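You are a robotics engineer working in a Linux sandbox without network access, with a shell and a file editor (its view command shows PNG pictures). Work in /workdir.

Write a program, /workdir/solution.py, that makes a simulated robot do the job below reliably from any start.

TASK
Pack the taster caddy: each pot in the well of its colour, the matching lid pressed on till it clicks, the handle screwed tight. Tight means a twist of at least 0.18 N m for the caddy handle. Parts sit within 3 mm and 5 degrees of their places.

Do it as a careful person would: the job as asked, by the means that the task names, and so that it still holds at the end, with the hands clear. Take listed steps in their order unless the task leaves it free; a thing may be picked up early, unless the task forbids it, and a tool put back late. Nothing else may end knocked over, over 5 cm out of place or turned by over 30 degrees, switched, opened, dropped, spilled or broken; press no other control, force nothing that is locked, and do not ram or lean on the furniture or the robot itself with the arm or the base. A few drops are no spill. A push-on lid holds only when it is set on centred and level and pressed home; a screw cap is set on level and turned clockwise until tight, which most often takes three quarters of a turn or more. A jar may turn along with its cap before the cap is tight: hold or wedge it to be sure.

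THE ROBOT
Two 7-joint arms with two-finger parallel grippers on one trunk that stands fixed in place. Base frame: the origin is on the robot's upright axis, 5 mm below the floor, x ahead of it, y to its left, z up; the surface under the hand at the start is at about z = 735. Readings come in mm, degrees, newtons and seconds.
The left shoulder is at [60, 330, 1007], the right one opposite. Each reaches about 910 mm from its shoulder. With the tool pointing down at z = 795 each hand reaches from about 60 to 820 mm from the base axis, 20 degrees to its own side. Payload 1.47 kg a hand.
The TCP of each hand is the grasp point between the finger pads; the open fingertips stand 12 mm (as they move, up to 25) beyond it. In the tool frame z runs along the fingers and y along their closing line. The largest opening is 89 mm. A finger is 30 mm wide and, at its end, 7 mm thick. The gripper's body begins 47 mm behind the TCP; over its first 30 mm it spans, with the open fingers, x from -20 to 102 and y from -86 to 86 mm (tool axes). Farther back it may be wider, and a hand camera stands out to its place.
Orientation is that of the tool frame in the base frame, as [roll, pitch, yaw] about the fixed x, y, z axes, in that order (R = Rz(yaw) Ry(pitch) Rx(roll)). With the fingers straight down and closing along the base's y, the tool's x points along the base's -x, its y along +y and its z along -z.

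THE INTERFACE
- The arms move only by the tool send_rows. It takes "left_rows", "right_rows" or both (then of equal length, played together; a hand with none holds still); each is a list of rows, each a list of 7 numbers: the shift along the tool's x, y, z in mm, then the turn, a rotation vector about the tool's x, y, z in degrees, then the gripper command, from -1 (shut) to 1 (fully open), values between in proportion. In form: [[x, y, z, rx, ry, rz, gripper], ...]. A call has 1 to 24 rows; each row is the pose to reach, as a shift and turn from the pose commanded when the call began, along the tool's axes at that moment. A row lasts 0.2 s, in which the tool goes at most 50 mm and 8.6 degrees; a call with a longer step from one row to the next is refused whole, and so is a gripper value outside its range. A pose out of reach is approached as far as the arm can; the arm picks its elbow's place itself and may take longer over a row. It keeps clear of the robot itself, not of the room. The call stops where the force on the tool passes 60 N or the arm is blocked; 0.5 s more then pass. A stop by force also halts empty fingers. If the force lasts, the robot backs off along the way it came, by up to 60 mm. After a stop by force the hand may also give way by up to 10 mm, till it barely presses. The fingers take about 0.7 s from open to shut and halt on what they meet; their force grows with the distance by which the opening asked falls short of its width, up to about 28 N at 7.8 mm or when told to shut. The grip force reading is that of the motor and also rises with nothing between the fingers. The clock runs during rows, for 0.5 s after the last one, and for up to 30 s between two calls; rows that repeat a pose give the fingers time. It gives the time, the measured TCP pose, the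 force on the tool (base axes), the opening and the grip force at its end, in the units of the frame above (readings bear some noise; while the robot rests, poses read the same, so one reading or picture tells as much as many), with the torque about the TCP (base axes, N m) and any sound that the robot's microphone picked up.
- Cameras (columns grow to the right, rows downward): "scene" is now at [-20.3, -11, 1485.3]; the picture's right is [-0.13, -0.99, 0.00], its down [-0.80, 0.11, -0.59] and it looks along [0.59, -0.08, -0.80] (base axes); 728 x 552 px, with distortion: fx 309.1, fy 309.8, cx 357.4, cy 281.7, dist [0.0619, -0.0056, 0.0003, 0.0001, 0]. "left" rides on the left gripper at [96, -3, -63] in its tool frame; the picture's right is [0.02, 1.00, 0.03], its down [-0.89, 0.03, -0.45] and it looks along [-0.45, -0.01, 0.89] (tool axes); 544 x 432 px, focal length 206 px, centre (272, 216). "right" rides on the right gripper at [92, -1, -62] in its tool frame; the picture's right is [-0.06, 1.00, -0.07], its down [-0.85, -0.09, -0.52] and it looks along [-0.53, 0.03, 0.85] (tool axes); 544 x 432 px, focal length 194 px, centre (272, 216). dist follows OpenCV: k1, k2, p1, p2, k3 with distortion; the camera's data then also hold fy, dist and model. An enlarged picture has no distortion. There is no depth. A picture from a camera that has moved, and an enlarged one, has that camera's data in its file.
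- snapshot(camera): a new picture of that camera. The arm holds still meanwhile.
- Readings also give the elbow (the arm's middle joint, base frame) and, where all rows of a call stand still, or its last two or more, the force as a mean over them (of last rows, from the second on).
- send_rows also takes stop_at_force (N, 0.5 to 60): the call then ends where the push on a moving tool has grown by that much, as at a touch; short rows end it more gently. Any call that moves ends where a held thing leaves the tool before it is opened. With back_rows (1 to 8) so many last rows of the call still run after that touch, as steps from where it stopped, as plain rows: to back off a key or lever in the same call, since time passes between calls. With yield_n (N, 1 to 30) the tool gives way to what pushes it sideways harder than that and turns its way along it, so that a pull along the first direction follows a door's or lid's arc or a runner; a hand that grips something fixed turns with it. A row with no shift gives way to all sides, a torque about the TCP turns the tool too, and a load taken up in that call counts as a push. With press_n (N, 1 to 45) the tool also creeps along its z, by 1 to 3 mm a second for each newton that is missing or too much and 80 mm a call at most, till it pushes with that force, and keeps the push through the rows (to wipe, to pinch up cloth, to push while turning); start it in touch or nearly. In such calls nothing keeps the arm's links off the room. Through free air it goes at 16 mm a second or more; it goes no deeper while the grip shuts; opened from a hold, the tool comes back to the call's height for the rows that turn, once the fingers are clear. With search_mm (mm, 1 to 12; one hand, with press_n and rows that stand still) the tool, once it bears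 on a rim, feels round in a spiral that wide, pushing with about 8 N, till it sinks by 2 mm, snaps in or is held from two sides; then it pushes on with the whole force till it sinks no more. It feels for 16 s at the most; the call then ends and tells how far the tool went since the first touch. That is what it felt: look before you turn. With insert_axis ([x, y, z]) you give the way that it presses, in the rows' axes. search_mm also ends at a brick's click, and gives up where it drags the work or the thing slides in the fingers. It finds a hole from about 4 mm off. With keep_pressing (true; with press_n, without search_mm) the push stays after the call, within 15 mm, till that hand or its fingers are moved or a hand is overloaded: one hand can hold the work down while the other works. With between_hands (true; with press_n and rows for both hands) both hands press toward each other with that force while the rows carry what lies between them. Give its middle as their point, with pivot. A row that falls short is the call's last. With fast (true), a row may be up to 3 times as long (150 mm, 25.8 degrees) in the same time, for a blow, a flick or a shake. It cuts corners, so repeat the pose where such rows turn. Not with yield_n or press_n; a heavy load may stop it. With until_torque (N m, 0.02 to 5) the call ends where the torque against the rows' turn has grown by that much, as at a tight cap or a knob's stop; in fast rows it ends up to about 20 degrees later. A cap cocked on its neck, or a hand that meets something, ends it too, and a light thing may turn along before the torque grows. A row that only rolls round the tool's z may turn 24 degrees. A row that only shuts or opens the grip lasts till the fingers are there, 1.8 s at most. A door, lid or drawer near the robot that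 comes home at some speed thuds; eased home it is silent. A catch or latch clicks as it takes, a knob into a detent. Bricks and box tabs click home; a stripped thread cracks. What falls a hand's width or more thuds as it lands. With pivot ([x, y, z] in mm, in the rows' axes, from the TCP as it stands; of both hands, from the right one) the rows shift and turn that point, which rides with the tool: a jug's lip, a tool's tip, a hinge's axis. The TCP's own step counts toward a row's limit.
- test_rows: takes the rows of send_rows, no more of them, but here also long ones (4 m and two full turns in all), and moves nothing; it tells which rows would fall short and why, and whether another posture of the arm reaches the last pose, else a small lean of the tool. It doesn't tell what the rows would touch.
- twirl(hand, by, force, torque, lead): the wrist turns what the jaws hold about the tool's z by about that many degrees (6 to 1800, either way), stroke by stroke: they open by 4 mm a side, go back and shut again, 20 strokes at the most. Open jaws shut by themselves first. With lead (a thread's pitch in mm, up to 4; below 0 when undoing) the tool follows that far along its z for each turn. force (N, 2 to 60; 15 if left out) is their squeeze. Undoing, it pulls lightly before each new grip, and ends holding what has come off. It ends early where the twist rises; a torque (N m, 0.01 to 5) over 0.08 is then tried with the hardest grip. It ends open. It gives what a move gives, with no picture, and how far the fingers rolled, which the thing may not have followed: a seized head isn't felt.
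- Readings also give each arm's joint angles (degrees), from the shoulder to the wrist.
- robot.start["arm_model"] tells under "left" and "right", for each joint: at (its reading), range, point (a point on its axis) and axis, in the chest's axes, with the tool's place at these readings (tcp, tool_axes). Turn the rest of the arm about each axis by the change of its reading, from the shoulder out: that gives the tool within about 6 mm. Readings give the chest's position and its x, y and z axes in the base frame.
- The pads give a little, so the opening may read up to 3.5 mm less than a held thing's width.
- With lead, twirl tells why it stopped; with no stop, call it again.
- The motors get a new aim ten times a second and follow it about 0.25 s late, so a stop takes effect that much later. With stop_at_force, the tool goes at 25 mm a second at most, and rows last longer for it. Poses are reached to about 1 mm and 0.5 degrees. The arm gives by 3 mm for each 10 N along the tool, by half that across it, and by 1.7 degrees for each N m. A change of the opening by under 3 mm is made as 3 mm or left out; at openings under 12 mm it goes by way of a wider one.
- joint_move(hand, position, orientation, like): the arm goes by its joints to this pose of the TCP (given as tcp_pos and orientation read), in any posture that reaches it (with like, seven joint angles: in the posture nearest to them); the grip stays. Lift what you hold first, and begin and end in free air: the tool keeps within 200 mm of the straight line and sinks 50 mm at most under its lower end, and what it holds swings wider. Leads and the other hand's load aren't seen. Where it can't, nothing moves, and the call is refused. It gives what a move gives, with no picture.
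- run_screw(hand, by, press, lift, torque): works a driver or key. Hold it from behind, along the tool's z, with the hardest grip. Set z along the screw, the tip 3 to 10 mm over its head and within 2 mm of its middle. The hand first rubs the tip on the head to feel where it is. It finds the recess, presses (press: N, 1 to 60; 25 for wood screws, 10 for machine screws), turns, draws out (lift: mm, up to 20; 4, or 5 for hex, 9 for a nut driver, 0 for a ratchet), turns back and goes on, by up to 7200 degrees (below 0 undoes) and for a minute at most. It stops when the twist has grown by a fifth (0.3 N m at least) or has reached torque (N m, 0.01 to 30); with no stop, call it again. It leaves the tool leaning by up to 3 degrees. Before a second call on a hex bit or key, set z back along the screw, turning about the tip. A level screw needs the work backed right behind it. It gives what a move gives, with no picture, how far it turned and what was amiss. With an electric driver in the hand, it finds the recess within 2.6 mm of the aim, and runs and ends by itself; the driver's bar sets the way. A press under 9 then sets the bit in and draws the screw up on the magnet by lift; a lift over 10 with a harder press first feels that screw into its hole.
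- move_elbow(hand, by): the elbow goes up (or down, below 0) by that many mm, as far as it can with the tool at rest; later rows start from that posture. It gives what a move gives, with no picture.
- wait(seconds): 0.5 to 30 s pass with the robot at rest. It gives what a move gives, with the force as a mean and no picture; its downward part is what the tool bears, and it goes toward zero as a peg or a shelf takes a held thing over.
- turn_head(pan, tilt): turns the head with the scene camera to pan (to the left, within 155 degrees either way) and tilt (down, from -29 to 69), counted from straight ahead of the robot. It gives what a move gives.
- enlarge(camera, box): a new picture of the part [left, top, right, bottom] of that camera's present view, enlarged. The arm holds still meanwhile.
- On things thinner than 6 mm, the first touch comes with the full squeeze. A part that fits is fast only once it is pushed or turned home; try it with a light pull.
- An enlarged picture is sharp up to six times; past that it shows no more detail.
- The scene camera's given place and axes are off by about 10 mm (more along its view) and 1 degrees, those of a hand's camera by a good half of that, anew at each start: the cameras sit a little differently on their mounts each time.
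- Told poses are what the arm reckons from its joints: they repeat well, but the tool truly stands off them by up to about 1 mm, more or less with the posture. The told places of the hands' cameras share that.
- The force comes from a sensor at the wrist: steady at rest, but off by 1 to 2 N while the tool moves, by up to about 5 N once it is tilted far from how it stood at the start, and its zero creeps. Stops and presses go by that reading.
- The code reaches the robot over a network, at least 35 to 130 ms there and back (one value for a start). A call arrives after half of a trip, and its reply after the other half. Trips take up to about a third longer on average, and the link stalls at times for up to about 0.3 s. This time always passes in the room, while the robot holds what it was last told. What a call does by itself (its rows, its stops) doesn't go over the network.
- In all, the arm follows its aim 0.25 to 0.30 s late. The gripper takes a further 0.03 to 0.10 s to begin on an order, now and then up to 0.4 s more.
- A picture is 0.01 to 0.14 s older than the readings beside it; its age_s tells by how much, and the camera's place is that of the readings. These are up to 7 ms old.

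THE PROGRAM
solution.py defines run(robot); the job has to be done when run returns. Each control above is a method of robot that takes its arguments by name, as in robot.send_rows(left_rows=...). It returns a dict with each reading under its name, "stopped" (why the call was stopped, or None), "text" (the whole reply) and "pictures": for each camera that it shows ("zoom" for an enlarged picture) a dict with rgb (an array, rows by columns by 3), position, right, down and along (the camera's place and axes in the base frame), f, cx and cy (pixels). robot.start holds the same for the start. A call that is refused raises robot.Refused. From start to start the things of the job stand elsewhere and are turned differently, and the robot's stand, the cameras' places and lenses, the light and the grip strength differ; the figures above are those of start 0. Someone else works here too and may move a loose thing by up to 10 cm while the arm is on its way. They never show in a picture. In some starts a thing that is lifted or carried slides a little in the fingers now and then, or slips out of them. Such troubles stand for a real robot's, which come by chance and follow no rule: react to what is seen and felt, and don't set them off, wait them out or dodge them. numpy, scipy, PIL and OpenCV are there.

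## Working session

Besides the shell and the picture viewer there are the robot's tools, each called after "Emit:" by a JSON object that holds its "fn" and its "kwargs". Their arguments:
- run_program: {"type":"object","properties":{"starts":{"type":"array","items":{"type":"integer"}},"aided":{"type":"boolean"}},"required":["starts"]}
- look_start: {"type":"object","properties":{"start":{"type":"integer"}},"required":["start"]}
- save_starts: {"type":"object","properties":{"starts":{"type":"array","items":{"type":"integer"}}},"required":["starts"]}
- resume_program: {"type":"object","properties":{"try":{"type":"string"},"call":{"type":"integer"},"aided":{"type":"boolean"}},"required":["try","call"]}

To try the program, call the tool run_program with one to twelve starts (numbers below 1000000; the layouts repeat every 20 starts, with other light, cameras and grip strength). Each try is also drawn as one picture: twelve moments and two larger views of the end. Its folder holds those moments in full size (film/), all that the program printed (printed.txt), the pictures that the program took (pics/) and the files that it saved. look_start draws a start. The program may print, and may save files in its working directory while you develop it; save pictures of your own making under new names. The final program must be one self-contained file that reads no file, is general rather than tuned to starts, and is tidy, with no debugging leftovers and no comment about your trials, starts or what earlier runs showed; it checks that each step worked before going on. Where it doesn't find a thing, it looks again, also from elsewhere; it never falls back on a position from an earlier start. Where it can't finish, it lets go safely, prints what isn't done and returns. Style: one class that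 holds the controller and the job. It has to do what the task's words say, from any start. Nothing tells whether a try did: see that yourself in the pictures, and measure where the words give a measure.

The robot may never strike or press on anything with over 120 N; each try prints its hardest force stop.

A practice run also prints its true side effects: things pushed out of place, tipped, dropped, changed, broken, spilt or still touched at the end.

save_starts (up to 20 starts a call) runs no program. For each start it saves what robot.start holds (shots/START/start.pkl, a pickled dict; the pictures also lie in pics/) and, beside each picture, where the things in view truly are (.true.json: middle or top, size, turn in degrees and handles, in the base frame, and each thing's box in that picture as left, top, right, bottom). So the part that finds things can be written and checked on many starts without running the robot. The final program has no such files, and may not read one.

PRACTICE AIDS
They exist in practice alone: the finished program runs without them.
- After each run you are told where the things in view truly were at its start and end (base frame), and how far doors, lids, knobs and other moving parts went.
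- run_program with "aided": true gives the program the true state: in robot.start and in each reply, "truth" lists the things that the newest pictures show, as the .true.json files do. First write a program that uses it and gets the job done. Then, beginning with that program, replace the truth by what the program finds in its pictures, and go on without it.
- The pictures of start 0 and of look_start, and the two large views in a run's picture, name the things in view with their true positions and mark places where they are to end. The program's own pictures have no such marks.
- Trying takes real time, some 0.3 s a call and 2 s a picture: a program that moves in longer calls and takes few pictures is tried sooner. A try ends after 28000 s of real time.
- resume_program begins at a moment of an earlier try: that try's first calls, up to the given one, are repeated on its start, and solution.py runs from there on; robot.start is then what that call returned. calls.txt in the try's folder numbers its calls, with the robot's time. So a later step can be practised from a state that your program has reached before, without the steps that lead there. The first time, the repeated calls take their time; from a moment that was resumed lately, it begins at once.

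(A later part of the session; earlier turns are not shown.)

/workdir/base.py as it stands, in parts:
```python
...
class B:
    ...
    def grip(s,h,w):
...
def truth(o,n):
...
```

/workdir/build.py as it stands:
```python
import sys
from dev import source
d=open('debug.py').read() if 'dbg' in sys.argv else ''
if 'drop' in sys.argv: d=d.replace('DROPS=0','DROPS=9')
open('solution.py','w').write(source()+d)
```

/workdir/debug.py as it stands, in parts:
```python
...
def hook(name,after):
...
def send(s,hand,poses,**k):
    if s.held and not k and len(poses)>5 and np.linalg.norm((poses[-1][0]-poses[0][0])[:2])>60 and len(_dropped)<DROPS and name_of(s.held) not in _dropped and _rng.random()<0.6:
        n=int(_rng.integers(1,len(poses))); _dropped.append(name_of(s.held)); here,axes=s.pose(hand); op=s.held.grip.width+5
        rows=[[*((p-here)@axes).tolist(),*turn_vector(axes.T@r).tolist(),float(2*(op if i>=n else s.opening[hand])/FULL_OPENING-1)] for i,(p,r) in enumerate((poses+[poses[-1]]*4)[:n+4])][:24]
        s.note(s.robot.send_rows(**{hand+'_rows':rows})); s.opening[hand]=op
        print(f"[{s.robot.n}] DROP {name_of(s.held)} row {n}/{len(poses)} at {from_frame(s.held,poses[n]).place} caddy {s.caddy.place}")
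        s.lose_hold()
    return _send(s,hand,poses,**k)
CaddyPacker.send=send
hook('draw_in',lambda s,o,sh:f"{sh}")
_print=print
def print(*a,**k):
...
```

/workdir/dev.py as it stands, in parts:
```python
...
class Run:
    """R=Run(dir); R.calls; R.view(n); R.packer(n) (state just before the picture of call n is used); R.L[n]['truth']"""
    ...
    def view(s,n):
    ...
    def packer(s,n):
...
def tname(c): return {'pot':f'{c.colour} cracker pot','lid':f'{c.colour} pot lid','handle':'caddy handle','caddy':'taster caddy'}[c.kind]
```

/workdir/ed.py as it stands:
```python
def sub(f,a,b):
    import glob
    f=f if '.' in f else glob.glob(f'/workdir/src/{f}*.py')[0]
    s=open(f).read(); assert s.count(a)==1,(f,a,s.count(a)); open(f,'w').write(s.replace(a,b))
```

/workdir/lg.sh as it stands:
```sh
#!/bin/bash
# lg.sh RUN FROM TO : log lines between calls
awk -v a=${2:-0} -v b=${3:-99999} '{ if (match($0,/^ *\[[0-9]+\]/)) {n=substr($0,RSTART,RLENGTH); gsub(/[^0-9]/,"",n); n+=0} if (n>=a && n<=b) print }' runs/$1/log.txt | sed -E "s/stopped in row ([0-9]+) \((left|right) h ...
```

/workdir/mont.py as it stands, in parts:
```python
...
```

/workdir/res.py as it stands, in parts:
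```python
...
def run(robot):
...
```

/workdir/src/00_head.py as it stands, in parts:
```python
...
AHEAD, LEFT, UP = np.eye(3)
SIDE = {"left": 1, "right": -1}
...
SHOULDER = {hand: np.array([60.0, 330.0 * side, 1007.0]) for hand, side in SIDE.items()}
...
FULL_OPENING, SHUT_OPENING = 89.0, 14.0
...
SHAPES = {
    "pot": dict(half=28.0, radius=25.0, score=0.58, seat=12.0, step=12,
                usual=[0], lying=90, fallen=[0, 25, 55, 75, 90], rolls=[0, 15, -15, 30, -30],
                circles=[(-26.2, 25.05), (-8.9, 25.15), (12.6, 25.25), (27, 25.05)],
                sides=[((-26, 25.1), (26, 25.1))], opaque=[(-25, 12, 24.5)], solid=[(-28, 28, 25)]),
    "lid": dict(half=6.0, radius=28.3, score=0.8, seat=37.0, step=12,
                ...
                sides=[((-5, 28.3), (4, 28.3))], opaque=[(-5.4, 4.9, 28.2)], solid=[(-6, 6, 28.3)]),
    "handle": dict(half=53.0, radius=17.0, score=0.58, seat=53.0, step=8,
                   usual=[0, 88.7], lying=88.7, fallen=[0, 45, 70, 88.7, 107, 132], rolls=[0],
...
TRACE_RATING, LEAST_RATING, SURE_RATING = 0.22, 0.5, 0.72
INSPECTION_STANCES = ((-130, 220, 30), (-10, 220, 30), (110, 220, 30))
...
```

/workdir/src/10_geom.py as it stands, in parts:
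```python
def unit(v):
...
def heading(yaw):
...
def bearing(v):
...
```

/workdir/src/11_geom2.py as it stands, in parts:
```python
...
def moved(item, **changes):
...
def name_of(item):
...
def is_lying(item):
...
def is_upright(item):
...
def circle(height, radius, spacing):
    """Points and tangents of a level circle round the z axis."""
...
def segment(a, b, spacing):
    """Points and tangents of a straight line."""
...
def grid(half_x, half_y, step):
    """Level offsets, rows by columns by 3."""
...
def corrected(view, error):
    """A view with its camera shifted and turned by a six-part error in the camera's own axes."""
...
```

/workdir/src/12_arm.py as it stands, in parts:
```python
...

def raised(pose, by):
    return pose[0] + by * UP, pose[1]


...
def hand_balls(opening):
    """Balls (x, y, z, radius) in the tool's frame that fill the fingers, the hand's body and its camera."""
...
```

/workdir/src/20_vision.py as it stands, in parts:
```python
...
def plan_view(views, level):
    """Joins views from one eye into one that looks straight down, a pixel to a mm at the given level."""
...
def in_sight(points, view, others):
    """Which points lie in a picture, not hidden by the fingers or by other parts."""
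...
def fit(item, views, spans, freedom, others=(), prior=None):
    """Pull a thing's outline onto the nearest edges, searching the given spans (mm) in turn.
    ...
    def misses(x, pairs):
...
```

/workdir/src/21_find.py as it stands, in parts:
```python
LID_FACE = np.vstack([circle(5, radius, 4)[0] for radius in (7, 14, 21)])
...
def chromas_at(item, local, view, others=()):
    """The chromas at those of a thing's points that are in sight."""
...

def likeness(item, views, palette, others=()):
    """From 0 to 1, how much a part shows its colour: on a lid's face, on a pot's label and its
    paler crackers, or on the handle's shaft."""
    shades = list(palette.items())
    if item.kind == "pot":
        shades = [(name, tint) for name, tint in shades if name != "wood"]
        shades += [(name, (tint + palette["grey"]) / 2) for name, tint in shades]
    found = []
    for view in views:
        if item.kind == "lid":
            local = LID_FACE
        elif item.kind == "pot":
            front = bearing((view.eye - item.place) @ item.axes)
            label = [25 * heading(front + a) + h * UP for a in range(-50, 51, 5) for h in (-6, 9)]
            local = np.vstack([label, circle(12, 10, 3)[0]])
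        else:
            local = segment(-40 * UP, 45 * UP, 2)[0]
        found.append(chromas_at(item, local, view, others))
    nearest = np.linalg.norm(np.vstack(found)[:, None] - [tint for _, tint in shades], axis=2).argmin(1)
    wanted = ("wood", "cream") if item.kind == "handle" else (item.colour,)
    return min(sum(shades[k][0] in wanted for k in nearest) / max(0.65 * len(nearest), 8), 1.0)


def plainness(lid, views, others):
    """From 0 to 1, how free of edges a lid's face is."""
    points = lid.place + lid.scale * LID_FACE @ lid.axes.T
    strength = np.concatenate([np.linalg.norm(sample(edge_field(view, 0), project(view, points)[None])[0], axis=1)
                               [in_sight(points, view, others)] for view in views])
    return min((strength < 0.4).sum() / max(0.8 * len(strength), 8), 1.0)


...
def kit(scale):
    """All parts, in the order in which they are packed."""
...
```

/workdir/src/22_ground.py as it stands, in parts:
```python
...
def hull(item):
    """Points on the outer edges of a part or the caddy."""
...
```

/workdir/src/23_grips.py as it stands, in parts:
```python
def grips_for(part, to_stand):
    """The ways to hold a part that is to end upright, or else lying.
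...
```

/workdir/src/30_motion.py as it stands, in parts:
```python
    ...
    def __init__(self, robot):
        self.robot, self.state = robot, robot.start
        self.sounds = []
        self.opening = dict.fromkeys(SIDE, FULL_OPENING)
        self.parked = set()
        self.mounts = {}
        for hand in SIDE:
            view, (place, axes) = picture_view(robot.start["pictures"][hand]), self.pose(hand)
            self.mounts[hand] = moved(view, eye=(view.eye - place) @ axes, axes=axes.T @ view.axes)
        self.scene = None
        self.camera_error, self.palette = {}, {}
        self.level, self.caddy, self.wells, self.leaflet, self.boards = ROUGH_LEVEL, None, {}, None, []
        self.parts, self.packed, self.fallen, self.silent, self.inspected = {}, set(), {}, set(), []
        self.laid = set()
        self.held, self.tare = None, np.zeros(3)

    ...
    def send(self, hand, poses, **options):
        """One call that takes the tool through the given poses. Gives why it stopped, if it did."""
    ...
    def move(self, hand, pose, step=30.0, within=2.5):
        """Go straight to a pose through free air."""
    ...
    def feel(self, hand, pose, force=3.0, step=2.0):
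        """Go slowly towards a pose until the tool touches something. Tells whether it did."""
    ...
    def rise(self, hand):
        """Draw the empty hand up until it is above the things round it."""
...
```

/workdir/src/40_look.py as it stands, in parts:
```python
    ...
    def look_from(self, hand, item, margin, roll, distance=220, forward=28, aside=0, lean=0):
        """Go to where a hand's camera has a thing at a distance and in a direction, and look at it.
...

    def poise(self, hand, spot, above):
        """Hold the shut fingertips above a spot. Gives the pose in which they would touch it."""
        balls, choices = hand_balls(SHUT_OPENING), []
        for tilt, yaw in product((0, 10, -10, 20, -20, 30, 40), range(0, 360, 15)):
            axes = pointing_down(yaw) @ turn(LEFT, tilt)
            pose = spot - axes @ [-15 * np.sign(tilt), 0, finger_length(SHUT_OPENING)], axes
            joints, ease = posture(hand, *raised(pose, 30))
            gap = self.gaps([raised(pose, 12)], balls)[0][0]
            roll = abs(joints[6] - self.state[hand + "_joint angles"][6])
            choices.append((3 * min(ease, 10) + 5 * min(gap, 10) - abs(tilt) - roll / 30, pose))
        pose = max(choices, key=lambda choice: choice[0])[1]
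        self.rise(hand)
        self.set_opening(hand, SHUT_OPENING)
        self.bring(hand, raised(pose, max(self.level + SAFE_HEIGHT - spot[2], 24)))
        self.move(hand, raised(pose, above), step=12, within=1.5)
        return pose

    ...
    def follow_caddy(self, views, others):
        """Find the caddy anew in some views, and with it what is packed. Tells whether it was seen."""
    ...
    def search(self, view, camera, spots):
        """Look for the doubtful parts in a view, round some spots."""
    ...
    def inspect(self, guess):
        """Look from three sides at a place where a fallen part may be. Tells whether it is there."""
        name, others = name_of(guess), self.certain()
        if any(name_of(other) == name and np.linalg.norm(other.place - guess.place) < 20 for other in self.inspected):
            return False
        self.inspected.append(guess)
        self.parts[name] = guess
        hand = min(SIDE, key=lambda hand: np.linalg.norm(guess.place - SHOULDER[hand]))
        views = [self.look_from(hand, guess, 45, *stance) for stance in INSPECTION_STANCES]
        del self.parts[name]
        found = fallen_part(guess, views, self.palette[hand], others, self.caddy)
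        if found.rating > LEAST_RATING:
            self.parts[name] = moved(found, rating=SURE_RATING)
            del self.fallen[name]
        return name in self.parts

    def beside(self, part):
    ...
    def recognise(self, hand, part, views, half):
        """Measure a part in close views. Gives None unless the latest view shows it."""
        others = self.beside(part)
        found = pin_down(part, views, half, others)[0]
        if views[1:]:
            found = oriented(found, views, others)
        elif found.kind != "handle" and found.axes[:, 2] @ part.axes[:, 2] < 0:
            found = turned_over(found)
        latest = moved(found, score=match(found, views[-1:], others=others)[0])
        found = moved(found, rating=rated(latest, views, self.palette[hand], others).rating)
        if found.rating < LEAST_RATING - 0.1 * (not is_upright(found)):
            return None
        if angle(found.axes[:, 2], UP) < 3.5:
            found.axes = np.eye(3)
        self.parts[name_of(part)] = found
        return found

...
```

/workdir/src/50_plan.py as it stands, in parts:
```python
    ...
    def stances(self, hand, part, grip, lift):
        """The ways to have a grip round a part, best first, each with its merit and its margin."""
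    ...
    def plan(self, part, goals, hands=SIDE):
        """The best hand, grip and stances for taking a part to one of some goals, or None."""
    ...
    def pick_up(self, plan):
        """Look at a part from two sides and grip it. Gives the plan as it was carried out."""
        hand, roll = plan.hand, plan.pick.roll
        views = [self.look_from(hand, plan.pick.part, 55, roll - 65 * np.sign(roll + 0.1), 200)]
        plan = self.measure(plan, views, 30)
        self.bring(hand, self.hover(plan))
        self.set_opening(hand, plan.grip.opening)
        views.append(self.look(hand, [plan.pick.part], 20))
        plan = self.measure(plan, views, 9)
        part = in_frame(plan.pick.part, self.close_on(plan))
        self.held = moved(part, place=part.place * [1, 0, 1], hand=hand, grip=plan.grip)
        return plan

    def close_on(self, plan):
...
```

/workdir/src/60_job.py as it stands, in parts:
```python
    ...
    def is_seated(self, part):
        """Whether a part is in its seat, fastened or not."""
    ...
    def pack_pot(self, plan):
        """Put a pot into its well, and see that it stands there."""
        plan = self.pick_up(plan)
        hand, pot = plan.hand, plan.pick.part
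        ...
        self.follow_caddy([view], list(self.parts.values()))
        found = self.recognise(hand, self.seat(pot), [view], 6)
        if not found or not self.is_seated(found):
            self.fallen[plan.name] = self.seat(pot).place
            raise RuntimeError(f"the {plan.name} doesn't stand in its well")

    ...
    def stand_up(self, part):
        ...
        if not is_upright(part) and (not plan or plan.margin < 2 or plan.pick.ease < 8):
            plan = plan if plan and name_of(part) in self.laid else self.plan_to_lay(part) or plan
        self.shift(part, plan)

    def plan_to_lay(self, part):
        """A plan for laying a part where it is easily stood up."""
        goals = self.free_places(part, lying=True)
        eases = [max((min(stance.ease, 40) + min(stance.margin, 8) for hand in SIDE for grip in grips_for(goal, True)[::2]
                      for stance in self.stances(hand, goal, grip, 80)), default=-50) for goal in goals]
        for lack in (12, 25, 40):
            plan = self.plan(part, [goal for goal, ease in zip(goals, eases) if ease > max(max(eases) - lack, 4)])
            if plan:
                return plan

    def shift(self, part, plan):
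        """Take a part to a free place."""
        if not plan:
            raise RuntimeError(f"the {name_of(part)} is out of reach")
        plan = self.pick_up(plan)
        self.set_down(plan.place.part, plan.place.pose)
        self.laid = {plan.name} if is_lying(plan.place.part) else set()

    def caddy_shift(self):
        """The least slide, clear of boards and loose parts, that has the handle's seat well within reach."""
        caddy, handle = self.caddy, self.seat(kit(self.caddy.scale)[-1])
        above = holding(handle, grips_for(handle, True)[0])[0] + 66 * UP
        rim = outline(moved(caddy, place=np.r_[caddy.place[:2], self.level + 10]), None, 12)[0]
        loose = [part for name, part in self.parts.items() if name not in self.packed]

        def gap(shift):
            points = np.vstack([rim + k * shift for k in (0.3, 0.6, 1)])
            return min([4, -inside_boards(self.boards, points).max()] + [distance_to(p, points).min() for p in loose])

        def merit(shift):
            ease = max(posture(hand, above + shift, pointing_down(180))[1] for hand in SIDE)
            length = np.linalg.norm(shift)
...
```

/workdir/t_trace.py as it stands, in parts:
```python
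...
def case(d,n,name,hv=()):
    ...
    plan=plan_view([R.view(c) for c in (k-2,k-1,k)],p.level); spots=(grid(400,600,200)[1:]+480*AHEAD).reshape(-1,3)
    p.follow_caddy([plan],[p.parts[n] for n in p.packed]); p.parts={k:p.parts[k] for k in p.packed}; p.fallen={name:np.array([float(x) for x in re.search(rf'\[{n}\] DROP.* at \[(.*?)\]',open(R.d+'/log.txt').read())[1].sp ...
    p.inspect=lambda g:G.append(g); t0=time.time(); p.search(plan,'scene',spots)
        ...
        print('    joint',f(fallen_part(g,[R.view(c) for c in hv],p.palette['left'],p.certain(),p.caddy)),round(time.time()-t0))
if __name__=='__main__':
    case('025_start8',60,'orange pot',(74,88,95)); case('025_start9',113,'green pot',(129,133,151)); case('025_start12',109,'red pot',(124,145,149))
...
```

View /workdir/tmp/m.png

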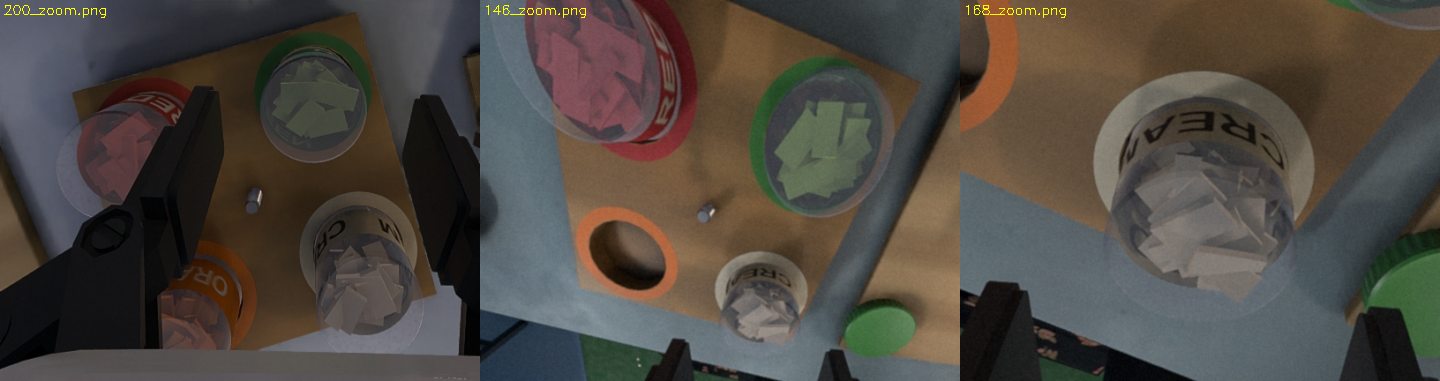

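```bash
cd /workdir && cat > t_seated.py <<'E'
from dev import *
pos,neg=[],[]
for d in sorted(glob.glob('runs/02[56]_*')):
    R=Run(d); txt=open(d+'/log.txt').read()
    for n in R.calls:
        if f'[{n}] t' in txt and re.search(rf'\[{n}\] t\d+ follow_caddy',txt) and re.search(rf'\[{n}\] t\d+ recognise',txt):
            s=R.packer(n); v=R.view(n); s.follow_caddy([v],list(s.parts.values()))
            just=re.search(rf'\[{n}\] t\d+ recognise: 1 (NONE )?(\w+) pot',txt).group(2)
            for p in kit(s.caddy.scale)[:4]:
                seat=s.seat(p); f=fit(seat,[v],(2,1.5,1),(1,1,1,1,1,0),s.beside(p))
                if p.colour==just: pos.append(f.score)
                elif name_of(p) not in s.packed and in_sight(hull(seat),v,()).mean()>0.7: neg.append(f.score)
print(np.sort(pos)); print(np.sort(neg))
E
python3 t_seated.py
cat > t_scene.py <<'E'
"""First scene search of each run, against the truth."""
from dev import *
from multiprocessing import Pool
def one(d):
    R=Run(d); txt=open(d+'/log.txt').read(); m=re.search(r'\[(\d+)\] t\d+ search: scene',txt)
    if not m: return d,'-'
    n=int(m.group(1)); k=R.calls.index(n); s=R.packer(R.calls[k+1]); truth=R.L[n]['truth']
    if not truth: return d,'-'
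    views=[corrected(R.view(c),s.camera_error['scene']) for c in R.calls[k-2:k+1]]
    s.parts,s.packed,s.fallen={},set(),{}
    s.search(plan_view(views,s.level),'scene',(grid(400,600,200)[1:]+480*AHEAD).reshape(-1,3))
    o=[]
    for p in kit(1):
        f=s.parts.get(name_of(p)); t=truth.get(tname(p))
        e=np.linalg.norm((f.place-t['centre'])[:2]) if f and t else -1
        o.append(f"{f.rating:.2f}"+(f"(!{e:.0f})" if not 0<=e<9 else '') if f else 'NONE')
    return d,' '.join(o)
if __name__=='__main__':
    cv2.setNumThreads(1)
    for r in Pool(2).imap(one,[d for g in sys.argv[1:] for d in sorted(glob.glob('runs/'+g))]): print(*r)
E
time python3 t_scene.py '015_*' '017_*' '019_*' '025_*' '026_*'
```

```text
[0.3  0.39 0.41 0.43 0.43 0.44 0.45 0.48 0.48 0.49 0.49 0.5  0.51 0.52 0.53 0.54 0.54 0.54 0.54 0.55 0.56 0.57 0.57 0.57 0.57 0.59 0.6  0.63 0.66 0.7  0.73]
[0.05 0.06 0.08 0.09 0.1  0.1  0.11 0.11 0.11 0.12 0.12 0.12 0.13 0.13 0.14 0.14 0.14 0.16 0.18 0.18 0.19 0.2  0.2  0.2  0.2  0.21 0.22 0.23 0.27 0.27 0.27 0.37 0.41 0.42 0.44 0.47]
runs/015_start10 1.21 0.90 0.99 0.79 1.05 1.02 1.07 1.01 0.88
runs/015_start11 0.92 0.87 0.97 0.84 1.01 1.01 0.98 0.96 0.87
runs/017_start0 0.88 0.91 1.10 0.90 1.02 1.05 1.04 0.99 0.76
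runs/017_start1 1.09 1.17 1.16 1.07 0.83 1.10 1.07 NONE 0.97
runs/017_start2 0.80 1.16 0.88 0.88 1.08 1.09 0.93 0.99 0.84
runs/017_start3 1.07 0.98 1.02 1.08 1.02 1.03 1.04 0.91 0.83
runs/017_start4 1.20 1.01 1.00 0.81 1.08 1.07 1.08 1.01 1.02
runs/017_start5 0.96 0.87 1.11 0.80 1.08 1.10 1.02 1.00 1.00
runs/019_start1 1.06 1.18 1.15 1.05 0.84 1.09 1.06 NONE 1.00
runs/019_start14 1.07 1.12 1.10 1.07 1.09 1.08 1.10 0.76 1.10
runs/019_start16 0.90 1.06 1.00 0.92 1.04 1.06 0.98 0.96 1.00
runs/019_start19 1.01 1.10 0.96 0.75 1.03 1.05 1.06 0.98 0.96
runs/019_start6 0.96 0.81 1.18 0.94 1.06 1.07 1.04 1.04 0.89
runs/019_start7 0.98 1.09 1.05 0.90 1.01 1.04 1.07 0.97 0.97
runs/025_start12 0.77 0.89 1.04 1.01 0.73 1.05 1.05 1.00 0.97
runs/025_start13 1.28 1.15 0.94 0.87 1.08 1.05 0.94 0.95 0.99
runs/025_start14 1.08 1.12 1.10 1.07 1.09 1.09 1.09 0.76 1.10
runs/025_start19 1.01 1.11 0.95 0.78 1.01 1.04 1.05 0.98 0.93
runs/025_start8 1.21 1.07 1.05 1.07 1.08 1.08 1.06 0.98 0.97
runs/025_start9 0.90 1.22 1.14 0.98 1.06 1.05 1.08 0.99 0.90
runs/026_start108 1.21 1.13 1.15 1.05 1.09 1.07 1.07 0.94 1.03
runs/026_start109 0.85 1.16 1.11 0.89 1.03 1.04 0.97 1.00 0.83
runs/026_start112 0.78 0.93 1.08 1.02 0.75 1.04 1.01 0.96 1.03
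runs/026_start115 1.06 1.12 0.94 0.90 1.06 1.01 1.07 0.96 0.95
runs/026_start117 1.06 1.07 1.15 0.90 1.05 1.05 0.73 1.03 1.06
runs/026_start118 0.98 1.18 1.05 1.06 1.06 1.08 1.09 1.01 1.02
real	2m9.971s
user	4m15.646s
sys	0m1.646s
```

```bash
cd /workdir && python3 - <<'E'
from ed import sub
import re
s=open('src/21_find.py').read()
a=s.index('def likeness('); b=s.index('def plainness(')
s=s[:a]+'''def coloured_patches(item, view):
    """Points where a part has its colour: a pot's label and crackers, a lid's face and wall, the handle's shaft."""
    front = bearing((view.eye - item.place) @ item.axes)
    wall = SHAPES[item.kind]["radius"] * np.array([heading(front + yaw) for yaw in range(-50, 51, 5)])
    return {"pot": [np.vstack([wall - 6 * UP, wall + 9 * UP, circle(12, 10, 3)[0]])],
            "lid": [LID_FACE, wall + 2 * UP],
            "handle": [segment(-40 * UP, 45 * UP, 2)[0]]}[item.kind]


def likeness(item, views, palette, others=()):
    """From 0 to 1, how much a part shows its colour. Crackers are paler, and a lid's face may glare."""
    shades = list(palette.items())
    if item.kind == "pot":
        shades = [(name, tint) for name, tint in shades if name != "wood"]
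        shades += [(name, (tint + palette["grey"]) / 2) for name, tint in shades]
    names, tints = map(np.array, zip(*shades))
    found = [[chromas_at(item, patch, view, others) for patch in coloured_patches(item, view)] for view in views]
    seen = [names[np.linalg.norm(np.vstack(patch)[:, None] - tints, axis=2).argmin(1)] for patch in zip(*found)]

    def share(patch, *wanted):
        return min(np.isin(patch, wanted).sum() / max(0.65 * len(patch), 8), 1.0)

    if item.kind == "lid":
        return max(share(seen[0], item.colour), share(seen[1], item.colour) * share(seen[0], *GLARES[item.colour]))
    return share(seen[0], item.colour) if item.kind == "pot" else share(seen[0], "wood", "cream")


'''+s[b:]
s=s.replace('''share(seen[0], *GLARES[item.colour]))''','''share(seen[0], item.colour, "cream", "grey", "wood"))''')
open('src/21_find.py','w').write(s)
sub('60','''        found = self.recognise(hand, self.seat(pot), [view], 6)
        if not found or not self.is_seated(found):
''','''        if fit(self.seat(pot), [view], (2, 1.5, 1), (1, 1, 1, 1, 1, 0), self.beside(pot)).score < 0.28:
''')
E
python3 - <<'E'
from dev import *
R=Run('026_start109')
for ns in [(192,),(192,196),(212,),(228,)]:
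    s=R.packer(ns[-1]); f=s.recognise('right',s.parts['green lid'],[R.view(n) for n in ns],20); print(ns,f and (f.place,f.score,f.rating))
E
time python3 t_scene.py '017_*' '025_start1[24]' '026_*'
```

```text
(192,) (array([ 410.25, -216.16,  741.42]), np.float64(0.7398535639262028), np.float64(0.9248169549077535))
(192, 196) (array([ 410.55, -216.11,  741.95]), np.float64(0.7417505587911778), np.float64(0.9373406396395918))
(212,) (array([ 410.48, -216.1 ,  742.14]), np.float64(0.7586885724748884), np.float64(0.9483607155936105))
(228,) (array([ 410.34, -215.76,  742.05]), np.float64(0.756568744028215), np.float64(0.9457109300352686))
runs/017_start0 0.88 0.91 1.10 0.90 1.02 1.05 1.04 0.99 0.76
runs/017_start1 1.09 1.17 1.16 1.07 0.83 1.10 1.07 NONE 0.97
runs/017_start2 0.80 1.16 0.88 0.88 1.08 1.09 0.93 0.99 0.84
runs/017_start3 1.07 0.98 1.02 1.08 1.02 1.03 1.04 0.91 0.83
runs/017_start4 1.20 1.01 1.00 0.81 1.08 1.07 1.08 1.01 1.02
runs/017_start5 0.96 0.87 1.11 0.80 1.08 1.10 1.02 1.00 1.00
runs/025_start12 0.77 0.89 1.04 1.01 0.73 1.05 1.05 1.00 0.97
runs/025_start14 1.08 1.12 1.10 1.07 1.09 1.09 1.09 0.76 1.10
runs/026_start108 1.21 1.13 1.15 1.05 1.09 1.07 1.07 0.94 1.03
runs/026_start109 0.85 1.16 1.11 0.89 1.03 1.04 0.97 1.00 0.83
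runs/026_start112 0.78 0.93 1.08 1.02 0.75 1.04 1.01 0.96 1.03
runs/026_start115 1.06 1.12 0.94 0.90 1.06 1.01 1.07 0.96 0.95
runs/026_start117 1.06 1.07 1.15 0.90 1.05 1.05 0.73 1.03 1.06
runs/026_start118 0.98 1.18 1.05 1.06 1.06 1.08 1.09 1.01 1.02
real	1m8.269s
user	2m13.406s
sys	0m1.263s
```

```bash
cd /workdir && python3 - <<'E'
from ed import sub
sub('30','''        self.laid = set()
''','''        self.laid, self.misses = set(), Counter()
''')
sub('40','''    def poise(self, hand, spot, above):
        """Hold the shut fingertips above a spot. Gives the pose in which they would touch it."""
        balls, choices = hand_balls(SHUT_OPENING), []
        for tilt, yaw in product((0, 10, -10, 20, -20, 30, 40), range(0, 360, 15)):
''','''    def poise(self, hand, spot, above, yaws=range(0, 360, 15)):
        """Hold the shut fingertips above a spot. Gives the pose in which they would touch it."""
        balls, choices = hand_balls(SHUT_OPENING), []
        for tilt, yaw in product((0, 10, -10, 20, -20, 30, 40), yaws):
''')
sub('40','''        if found.rating < LEAST_RATING - 0.1 * (not is_upright(found)):
''','''        if found.rating < LEAST_RATING - 0.1 * (not is_upright(found)) - 0.1 * (self.misses[name_of(part)] > 2):
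''')
sub('50','''        hand, roll = plan.hand, plan.pick.roll
        views = [self.look_from(hand, plan.pick.part, 55, roll - 65 * np.sign(roll + 0.1), 200)]
''','''        hand, roll = plan.hand, plan.pick.roll
        aside = (65, 110, 45, 150)[self.misses[plan.name] % 4]
        self.misses[plan.name] += 1
        views = [self.look_from(hand, plan.pick.part, 55, roll - aside * np.sign(roll + 0.1), 200)]
''')
sub('50','''        self.held = moved(part, place=part.place * [1, 0, 1], hand=hand, grip=plan.grip)
''','''        self.held = moved(part, place=part.place * [1, 0, 1], hand=hand, grip=plan.grip)
        del self.misses[plan.name]
''')
sub('60','''            plan = plan if plan and name_of(part) in self.laid else self.plan_to_lay(part) or plan
        self.shift(part, plan)
''','''            plan = plan if plan and name_of(part) in self.laid else self.plan_to_lay(part) or plan
        hemmed = not plan or plan.margin < 2 * self.misses[name_of(part)]
        if hemmed and is_lying(part) and part.kind != "lid" and part.place[2] < self.level + 40:
            side = unit(np.cross(part.axes[:, 2], UP))
            gains = [self.access(moved(part, place=part.place + by * side)) - self.access(part) for by in (24, -24)]
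            if max(gains) > 3:
                return self.roll_clear(part, side * np.sign(gains[0] - gains[1] + 1e-6))
        self.shift(part, plan)

    def access(self, part):
        """How well the fingers can get round a lying part."""
        return max((stance.merit - grip.cost for hand, grip in product(SIDE, grips_for(part, False))
                    for stance in self.stances(hand, part, grip, 80)), default=-1000 - part.place[0])

    def roll_clear(self, part, way):
        """Roll a lying pot or handle under the fingertips, away from what hems it in."""
        hand = self.nearer_hand(part.place)
        views = [self.look_from(hand, part, 45, *stance) for stance in INSPECTION_STANCES[:2]]
        found = self.recognise(hand, part, views, 24)
        if not found:
            self.fallen[name_of(part)] = part.place
            raise RuntimeError(f"the {name_of(part)} isn't where it was seen")
        shape = SHAPES[part.kind]
        crest = found.place + part.scale * (shape["crest"] * found.axes[:, 2] + shape["radius"] * UP)
        pose = self.poise(hand, crest + 2 * way, 12, bearing(way) + np.array([0, 180]))
        self.tare = np.array(self.state[hand + "_wrist_force"])
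        if self.feel(hand, raised(pose, -6), step=1.2) and self.pose(hand)[0][2] < pose[0][2] + 4:
            place, axes = self.pose(hand)
            self.send(hand, [(place + by * way, axes) for by in np.arange(-4, 42, 2).clip(0, 34)],
                      press_n=5, insert_axis=(-axes[2]).tolist())
            self.parts[name_of(part)] = moved(found, place=found.place + 17 * way)
        self.move(hand, raised(self.pose(hand), 5), step=1)
        self.rise(hand)
''')
sub('40','''        hand = min(SIDE, key=lambda hand: np.linalg.norm(guess.place - SHOULDER[hand]))
''','''        hand = nearer_hand(guess.place)
''')
sub('60','self.nearer_hand(','nearer_hand(')
sub('12','''def raised(pose, by):''','''def nearer_hand(place):
    return "left" if place[1] > 0 else "right"


def raised(pose, by):''')
sub('00','score=0.58, seat=12.0, step=12,','score=0.58, seat=12.0, step=12, crest=0.0,')
sub('00','score=0.58, seat=53.0, step=8,','score=0.58, seat=53.0, step=8, crest=29.5,')
E
grep -n "touch_top: orange lid" -A8 runs/026_start117/log.txt | tail -3 | cut -c1-150; sed -n 328,336p runs/026_start117/calls.txt | cut -c1-100
cat > tmp/c.py <<'E'
s.misses=Counter()
s.run()
E
python3 res.py runs/026_start117 335 tmp/c.py
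```

```text
108-     [332] send_rows {} p[490.4, 219.1, 856.7] F[-0.4, -0.9, 0.3] T[0.13, -0.06, -0.03] w13.9 q7 59.0 stopped in row 2 (left hand): the held thing
109-[335] t522 recognise: 1 handle [606.3  87.1 753.2] tilt 88.7 sc 0.51 r 0.87 ERR [-0.7  0.1  0.2] T89
110-[339] t527 recognise: 2 handle [606.4  86.8 753.6] tilt 88.7 sc 0.54 r 0.99 ERR [-0.6 -0.2  0.6] T89
328 513.5 s send_rows
329 514.4 s send_rows
330 515.2 s send_rows
331 516.1 s send_rows
332 517.1 s send_rows
333 520.8 s joint_move
334 521.9 s wait
335 522.0 s enlarge
336 524.7 s joint_move
state from call 335
```

Emit:
{"fn": "resume_program", "kwargs": {"try": "026_start117", "call": 335, "aided": true}}

```text
start 117: the program ran to its end; ended at 827 s after 121 calls; force stops 0; side effects: none; picture: runs/027_start117/film.png
truly, at the start (base frame, mm): taster caddy middle [557.0, 189.0, 757.0], turned -70.0 degrees; red cracker pot middle [710.0, -100.0, 773.0], turned -73.0 degrees; green cracker pot middle [579.0, 471.0, 773.0], turned 78.0 degrees; orange cracker pot middle [590.0, -59.0, 773.0], turned 56.0 degrees; cream cracker pot middle [343.0, 248.0, 765.0], turned -12.0 degrees; red pot lid middle [354.0, 444.0, 750.0], turned -71.0 degrees; green pot lid middle [425.0, -142.0, 748.0], turned -101.0 degrees; orange pot lid middle [440.0, 429.0, 750.0], turned -71.0 degrees; cream pot lid middle [505.0, 18.0, 750.0], turned 94.0 degrees; caddy handle middle [607.0, 87.0, 752.0], turned 98.0 degrees; caddy parts board middle [570.0, -67.0, 740.0], turned -86.0 degrees
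truly, at the end (base frame, mm): taster caddy middle [557.0, 189.0, 757.0], turned -70.0 degrees; red cracker pot middle [585.0, 251.0, 775.0], turned -13.0 degrees; green cracker pot middle [619.0, 160.0, 775.0], turned 42.0 degrees; orange cracker pot middle [493.0, 218.0, 775.0], turned 79.0 degrees; cream cracker pot middle [527.0, 126.0, 775.0], turned -11.0 degrees; red pot lid middle [585.0, 251.0, 801.0], turned -96.0 degrees; green pot lid middle [619.0, 160.0, 801.0], turned -54.0 degrees; orange pot lid middle [493.0, 218.0, 801.0], turned -95.0 degrees; cream pot lid middle [527.0, 126.0, 801.0], turned 106.0 degrees; caddy handle middle [557.0, 189.0, 818.0], turned -43.0 degrees; brown mailer right front ear middle [556.0, -651.0, 738.0], turned to -0.0 degrees (shut 90.0, open 0.0)
truly, parts that move: brown mailer left inner wall turns from 90 (shut) to 0 (open) degrees: 0 at the start, 0 to 0 on the way, 0 at the end; brown mailer left front ear turns from 90 (shut) to 0 (open) degrees: -0 at the start, -0 to -0 on the way, -0 at the end; brown mailer left wall top turns from 90 (shut) to 0 (open) degrees: 0 at the start, 0 to 0 on the way, 0 at the end; brown mailer left outer wall turns from 90 (shut) to 0 (open) degrees: 0 at the start, 0 to 0 on the way, 0 at the end; brown mailer front wall turns from 90 (shut) to 0 (open) degrees: 0 at the start, 0 to 0 on the way, 0 at the end; brown mailer right front ear turns from 90 (shut) to 0 (open) degrees: -0 at the start, -0 to -0 on the way, -0 at the end
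The caddy is packed.
```

```bash
cd /workdir && ./lg.sh 027_start117 335 420 190
```

```text
[340] t526 follow_caddy: True caddy [558. 188.5 763.2] tilt 0.0 sc 0.79 r 0.00 ERR [ 0. -0.5 0. ] T0 yaw 20.0
[340] t526 search: scene .
[346] t542 recognise: 2 handle [606.3 86.9 753.2] tilt 88.9 sc 0.54 r 0.92 ERR [-0.7 -0.1 0.2] T89
 [349] {saf: 3.0} p[637.3, 91.3, 795.3] F[-0.8, -1.1, 1.4] T[0.14, -0.12, -0.03] w13.9 q7 -54.4 TOUCH 15
 [350] {press_n: 5} p[644.9, 56.7, 794.5] F[0.1, -1.5, 4.9] T[0.2, -0.15, -0.06] w13.9 q7 -51.6 
[356] t564 recognise: 1 handle [608.4 71. 751.7] tilt 89.3 sc 0.57 r 0.97 ERR [-0.6 -0. -0.3] T89
[360] t569 recognise: 2 handle [608.8 70.5 752.5] tilt 88.9 sc 0.55 r 0.99 ERR [-0.2 -0.5 0.5] T89
[363] t576 pick_up: handle left tilt 90 h -10.3 open 36 merit 21.2 margin 5.7 ease 30,42 w 19.2/19.5
[368] t582 check_hold: handle [618.6 -71.7 781.3] tilt 88.4 sc 0.46 r 0.99 ERR [-0.4 -0.7 0.3] T88 d [0.1 0. 0.5] [-0. -0. -0.]
 [371] {saf: 3.0} p[612.9, -62.4, 775.5] F[-0.7, -0.5, 0.7] T[0.1, -0.07, -0.03] w19.2 q7 -18.0 TOUCH 13
[379] t600 recognise: 1 handle [618.3 -71.6 760.3] tilt 89.1 sc 0.56 r 0.96 ERR [-0.7 -0.6 0.3] T89
[383] t605 recognise: 2 handle [618.2 -71.8 759.8] tilt 88.6 sc 0.55 r 0.95 ERR [-0.8 -0.8 -0.2] T89
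[386] t612 pick_up: handle right tilt -40 h -12.3 open 48 merit 27.8 margin 13.0 ease 35,31 w 19.2/19.5
[391] t619 check_hold: handle [617. -71. 817.8] tilt 0.6 sc 0.53 r 0.95 ERR [-0. -0. -0.2] T1 d [-0.1 -0. 0.1] [-0. 0. 0.]
 [394] {saf: 3.0} p[605.5, -61.8, 805.8] F[0.6, -0.4, 0.5] T[-0.04, 0.04, 0.02] w19.2 q7 -79.2 TOUCH 13
[400] t636 recognise: 1 handle [618. -71.6 798.9] tilt 0.0 sc 0.56 r 0.97 ERR [-0. -0.6 0.9] T0
[404] t641 recognise: 2 handle [618. -71.7 799.1] tilt 0.0 sc 0.57 r 1.00 ERR [-0. -0.7 1.1] T0
[407] t647 pick_up: handle left tilt 0 h 41.1 open 63 merit 24.8 margin 36.7 ease 10,36 w 34.0/34.5
[412] t653 check_hold: handle [558.6 188. 880.3] tilt 0.3 sc 0.50 r 1.00 ERR [-0.4 -1. 1.3] T1 d [-0.1 0.3 0. ] [ 0.1 -0. -0. ]
[412] t653 follow_caddy: True caddy [557.4 188.7 763.2] tilt 0.0 sc 0.84 r 0.00 ERR [-0.6 -0.3 0. ] T0 yaw 20.2
[417] t658 check_hold: handle [557.3 189.4 837.6] tilt 0.3 sc 0.49 r 1.00 ERR [ 0.3 -0.6 0.6] T1 d [ 0.1 -0.5 0. ] [ 0.1 -0. -0. ]
[417] t658 follow_caddy: True caddy [557.6 188.6 763.2] tilt 0.0 sc 0.83 r 0.00 ERR [-0.4 -0.4 0. ] T0 yaw 20.2
```

```bash
cd /workdir && sed -i "s/_rng.random()<0.6:/_rng.random()<dict(pot=0.4,lid=0.5,handle=0.45)[s.held.kind]:/" debug.py && python3 - <<'E'
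from ed import sub
sub('debug.py',"hook('draw_in',","hook('roll_clear',lambda s,o,p,w:f\"{name_of(p)} {w}\")\nhook('draw_in',")
E
python3 build.py dbg drop
```

```text
(no output)
```

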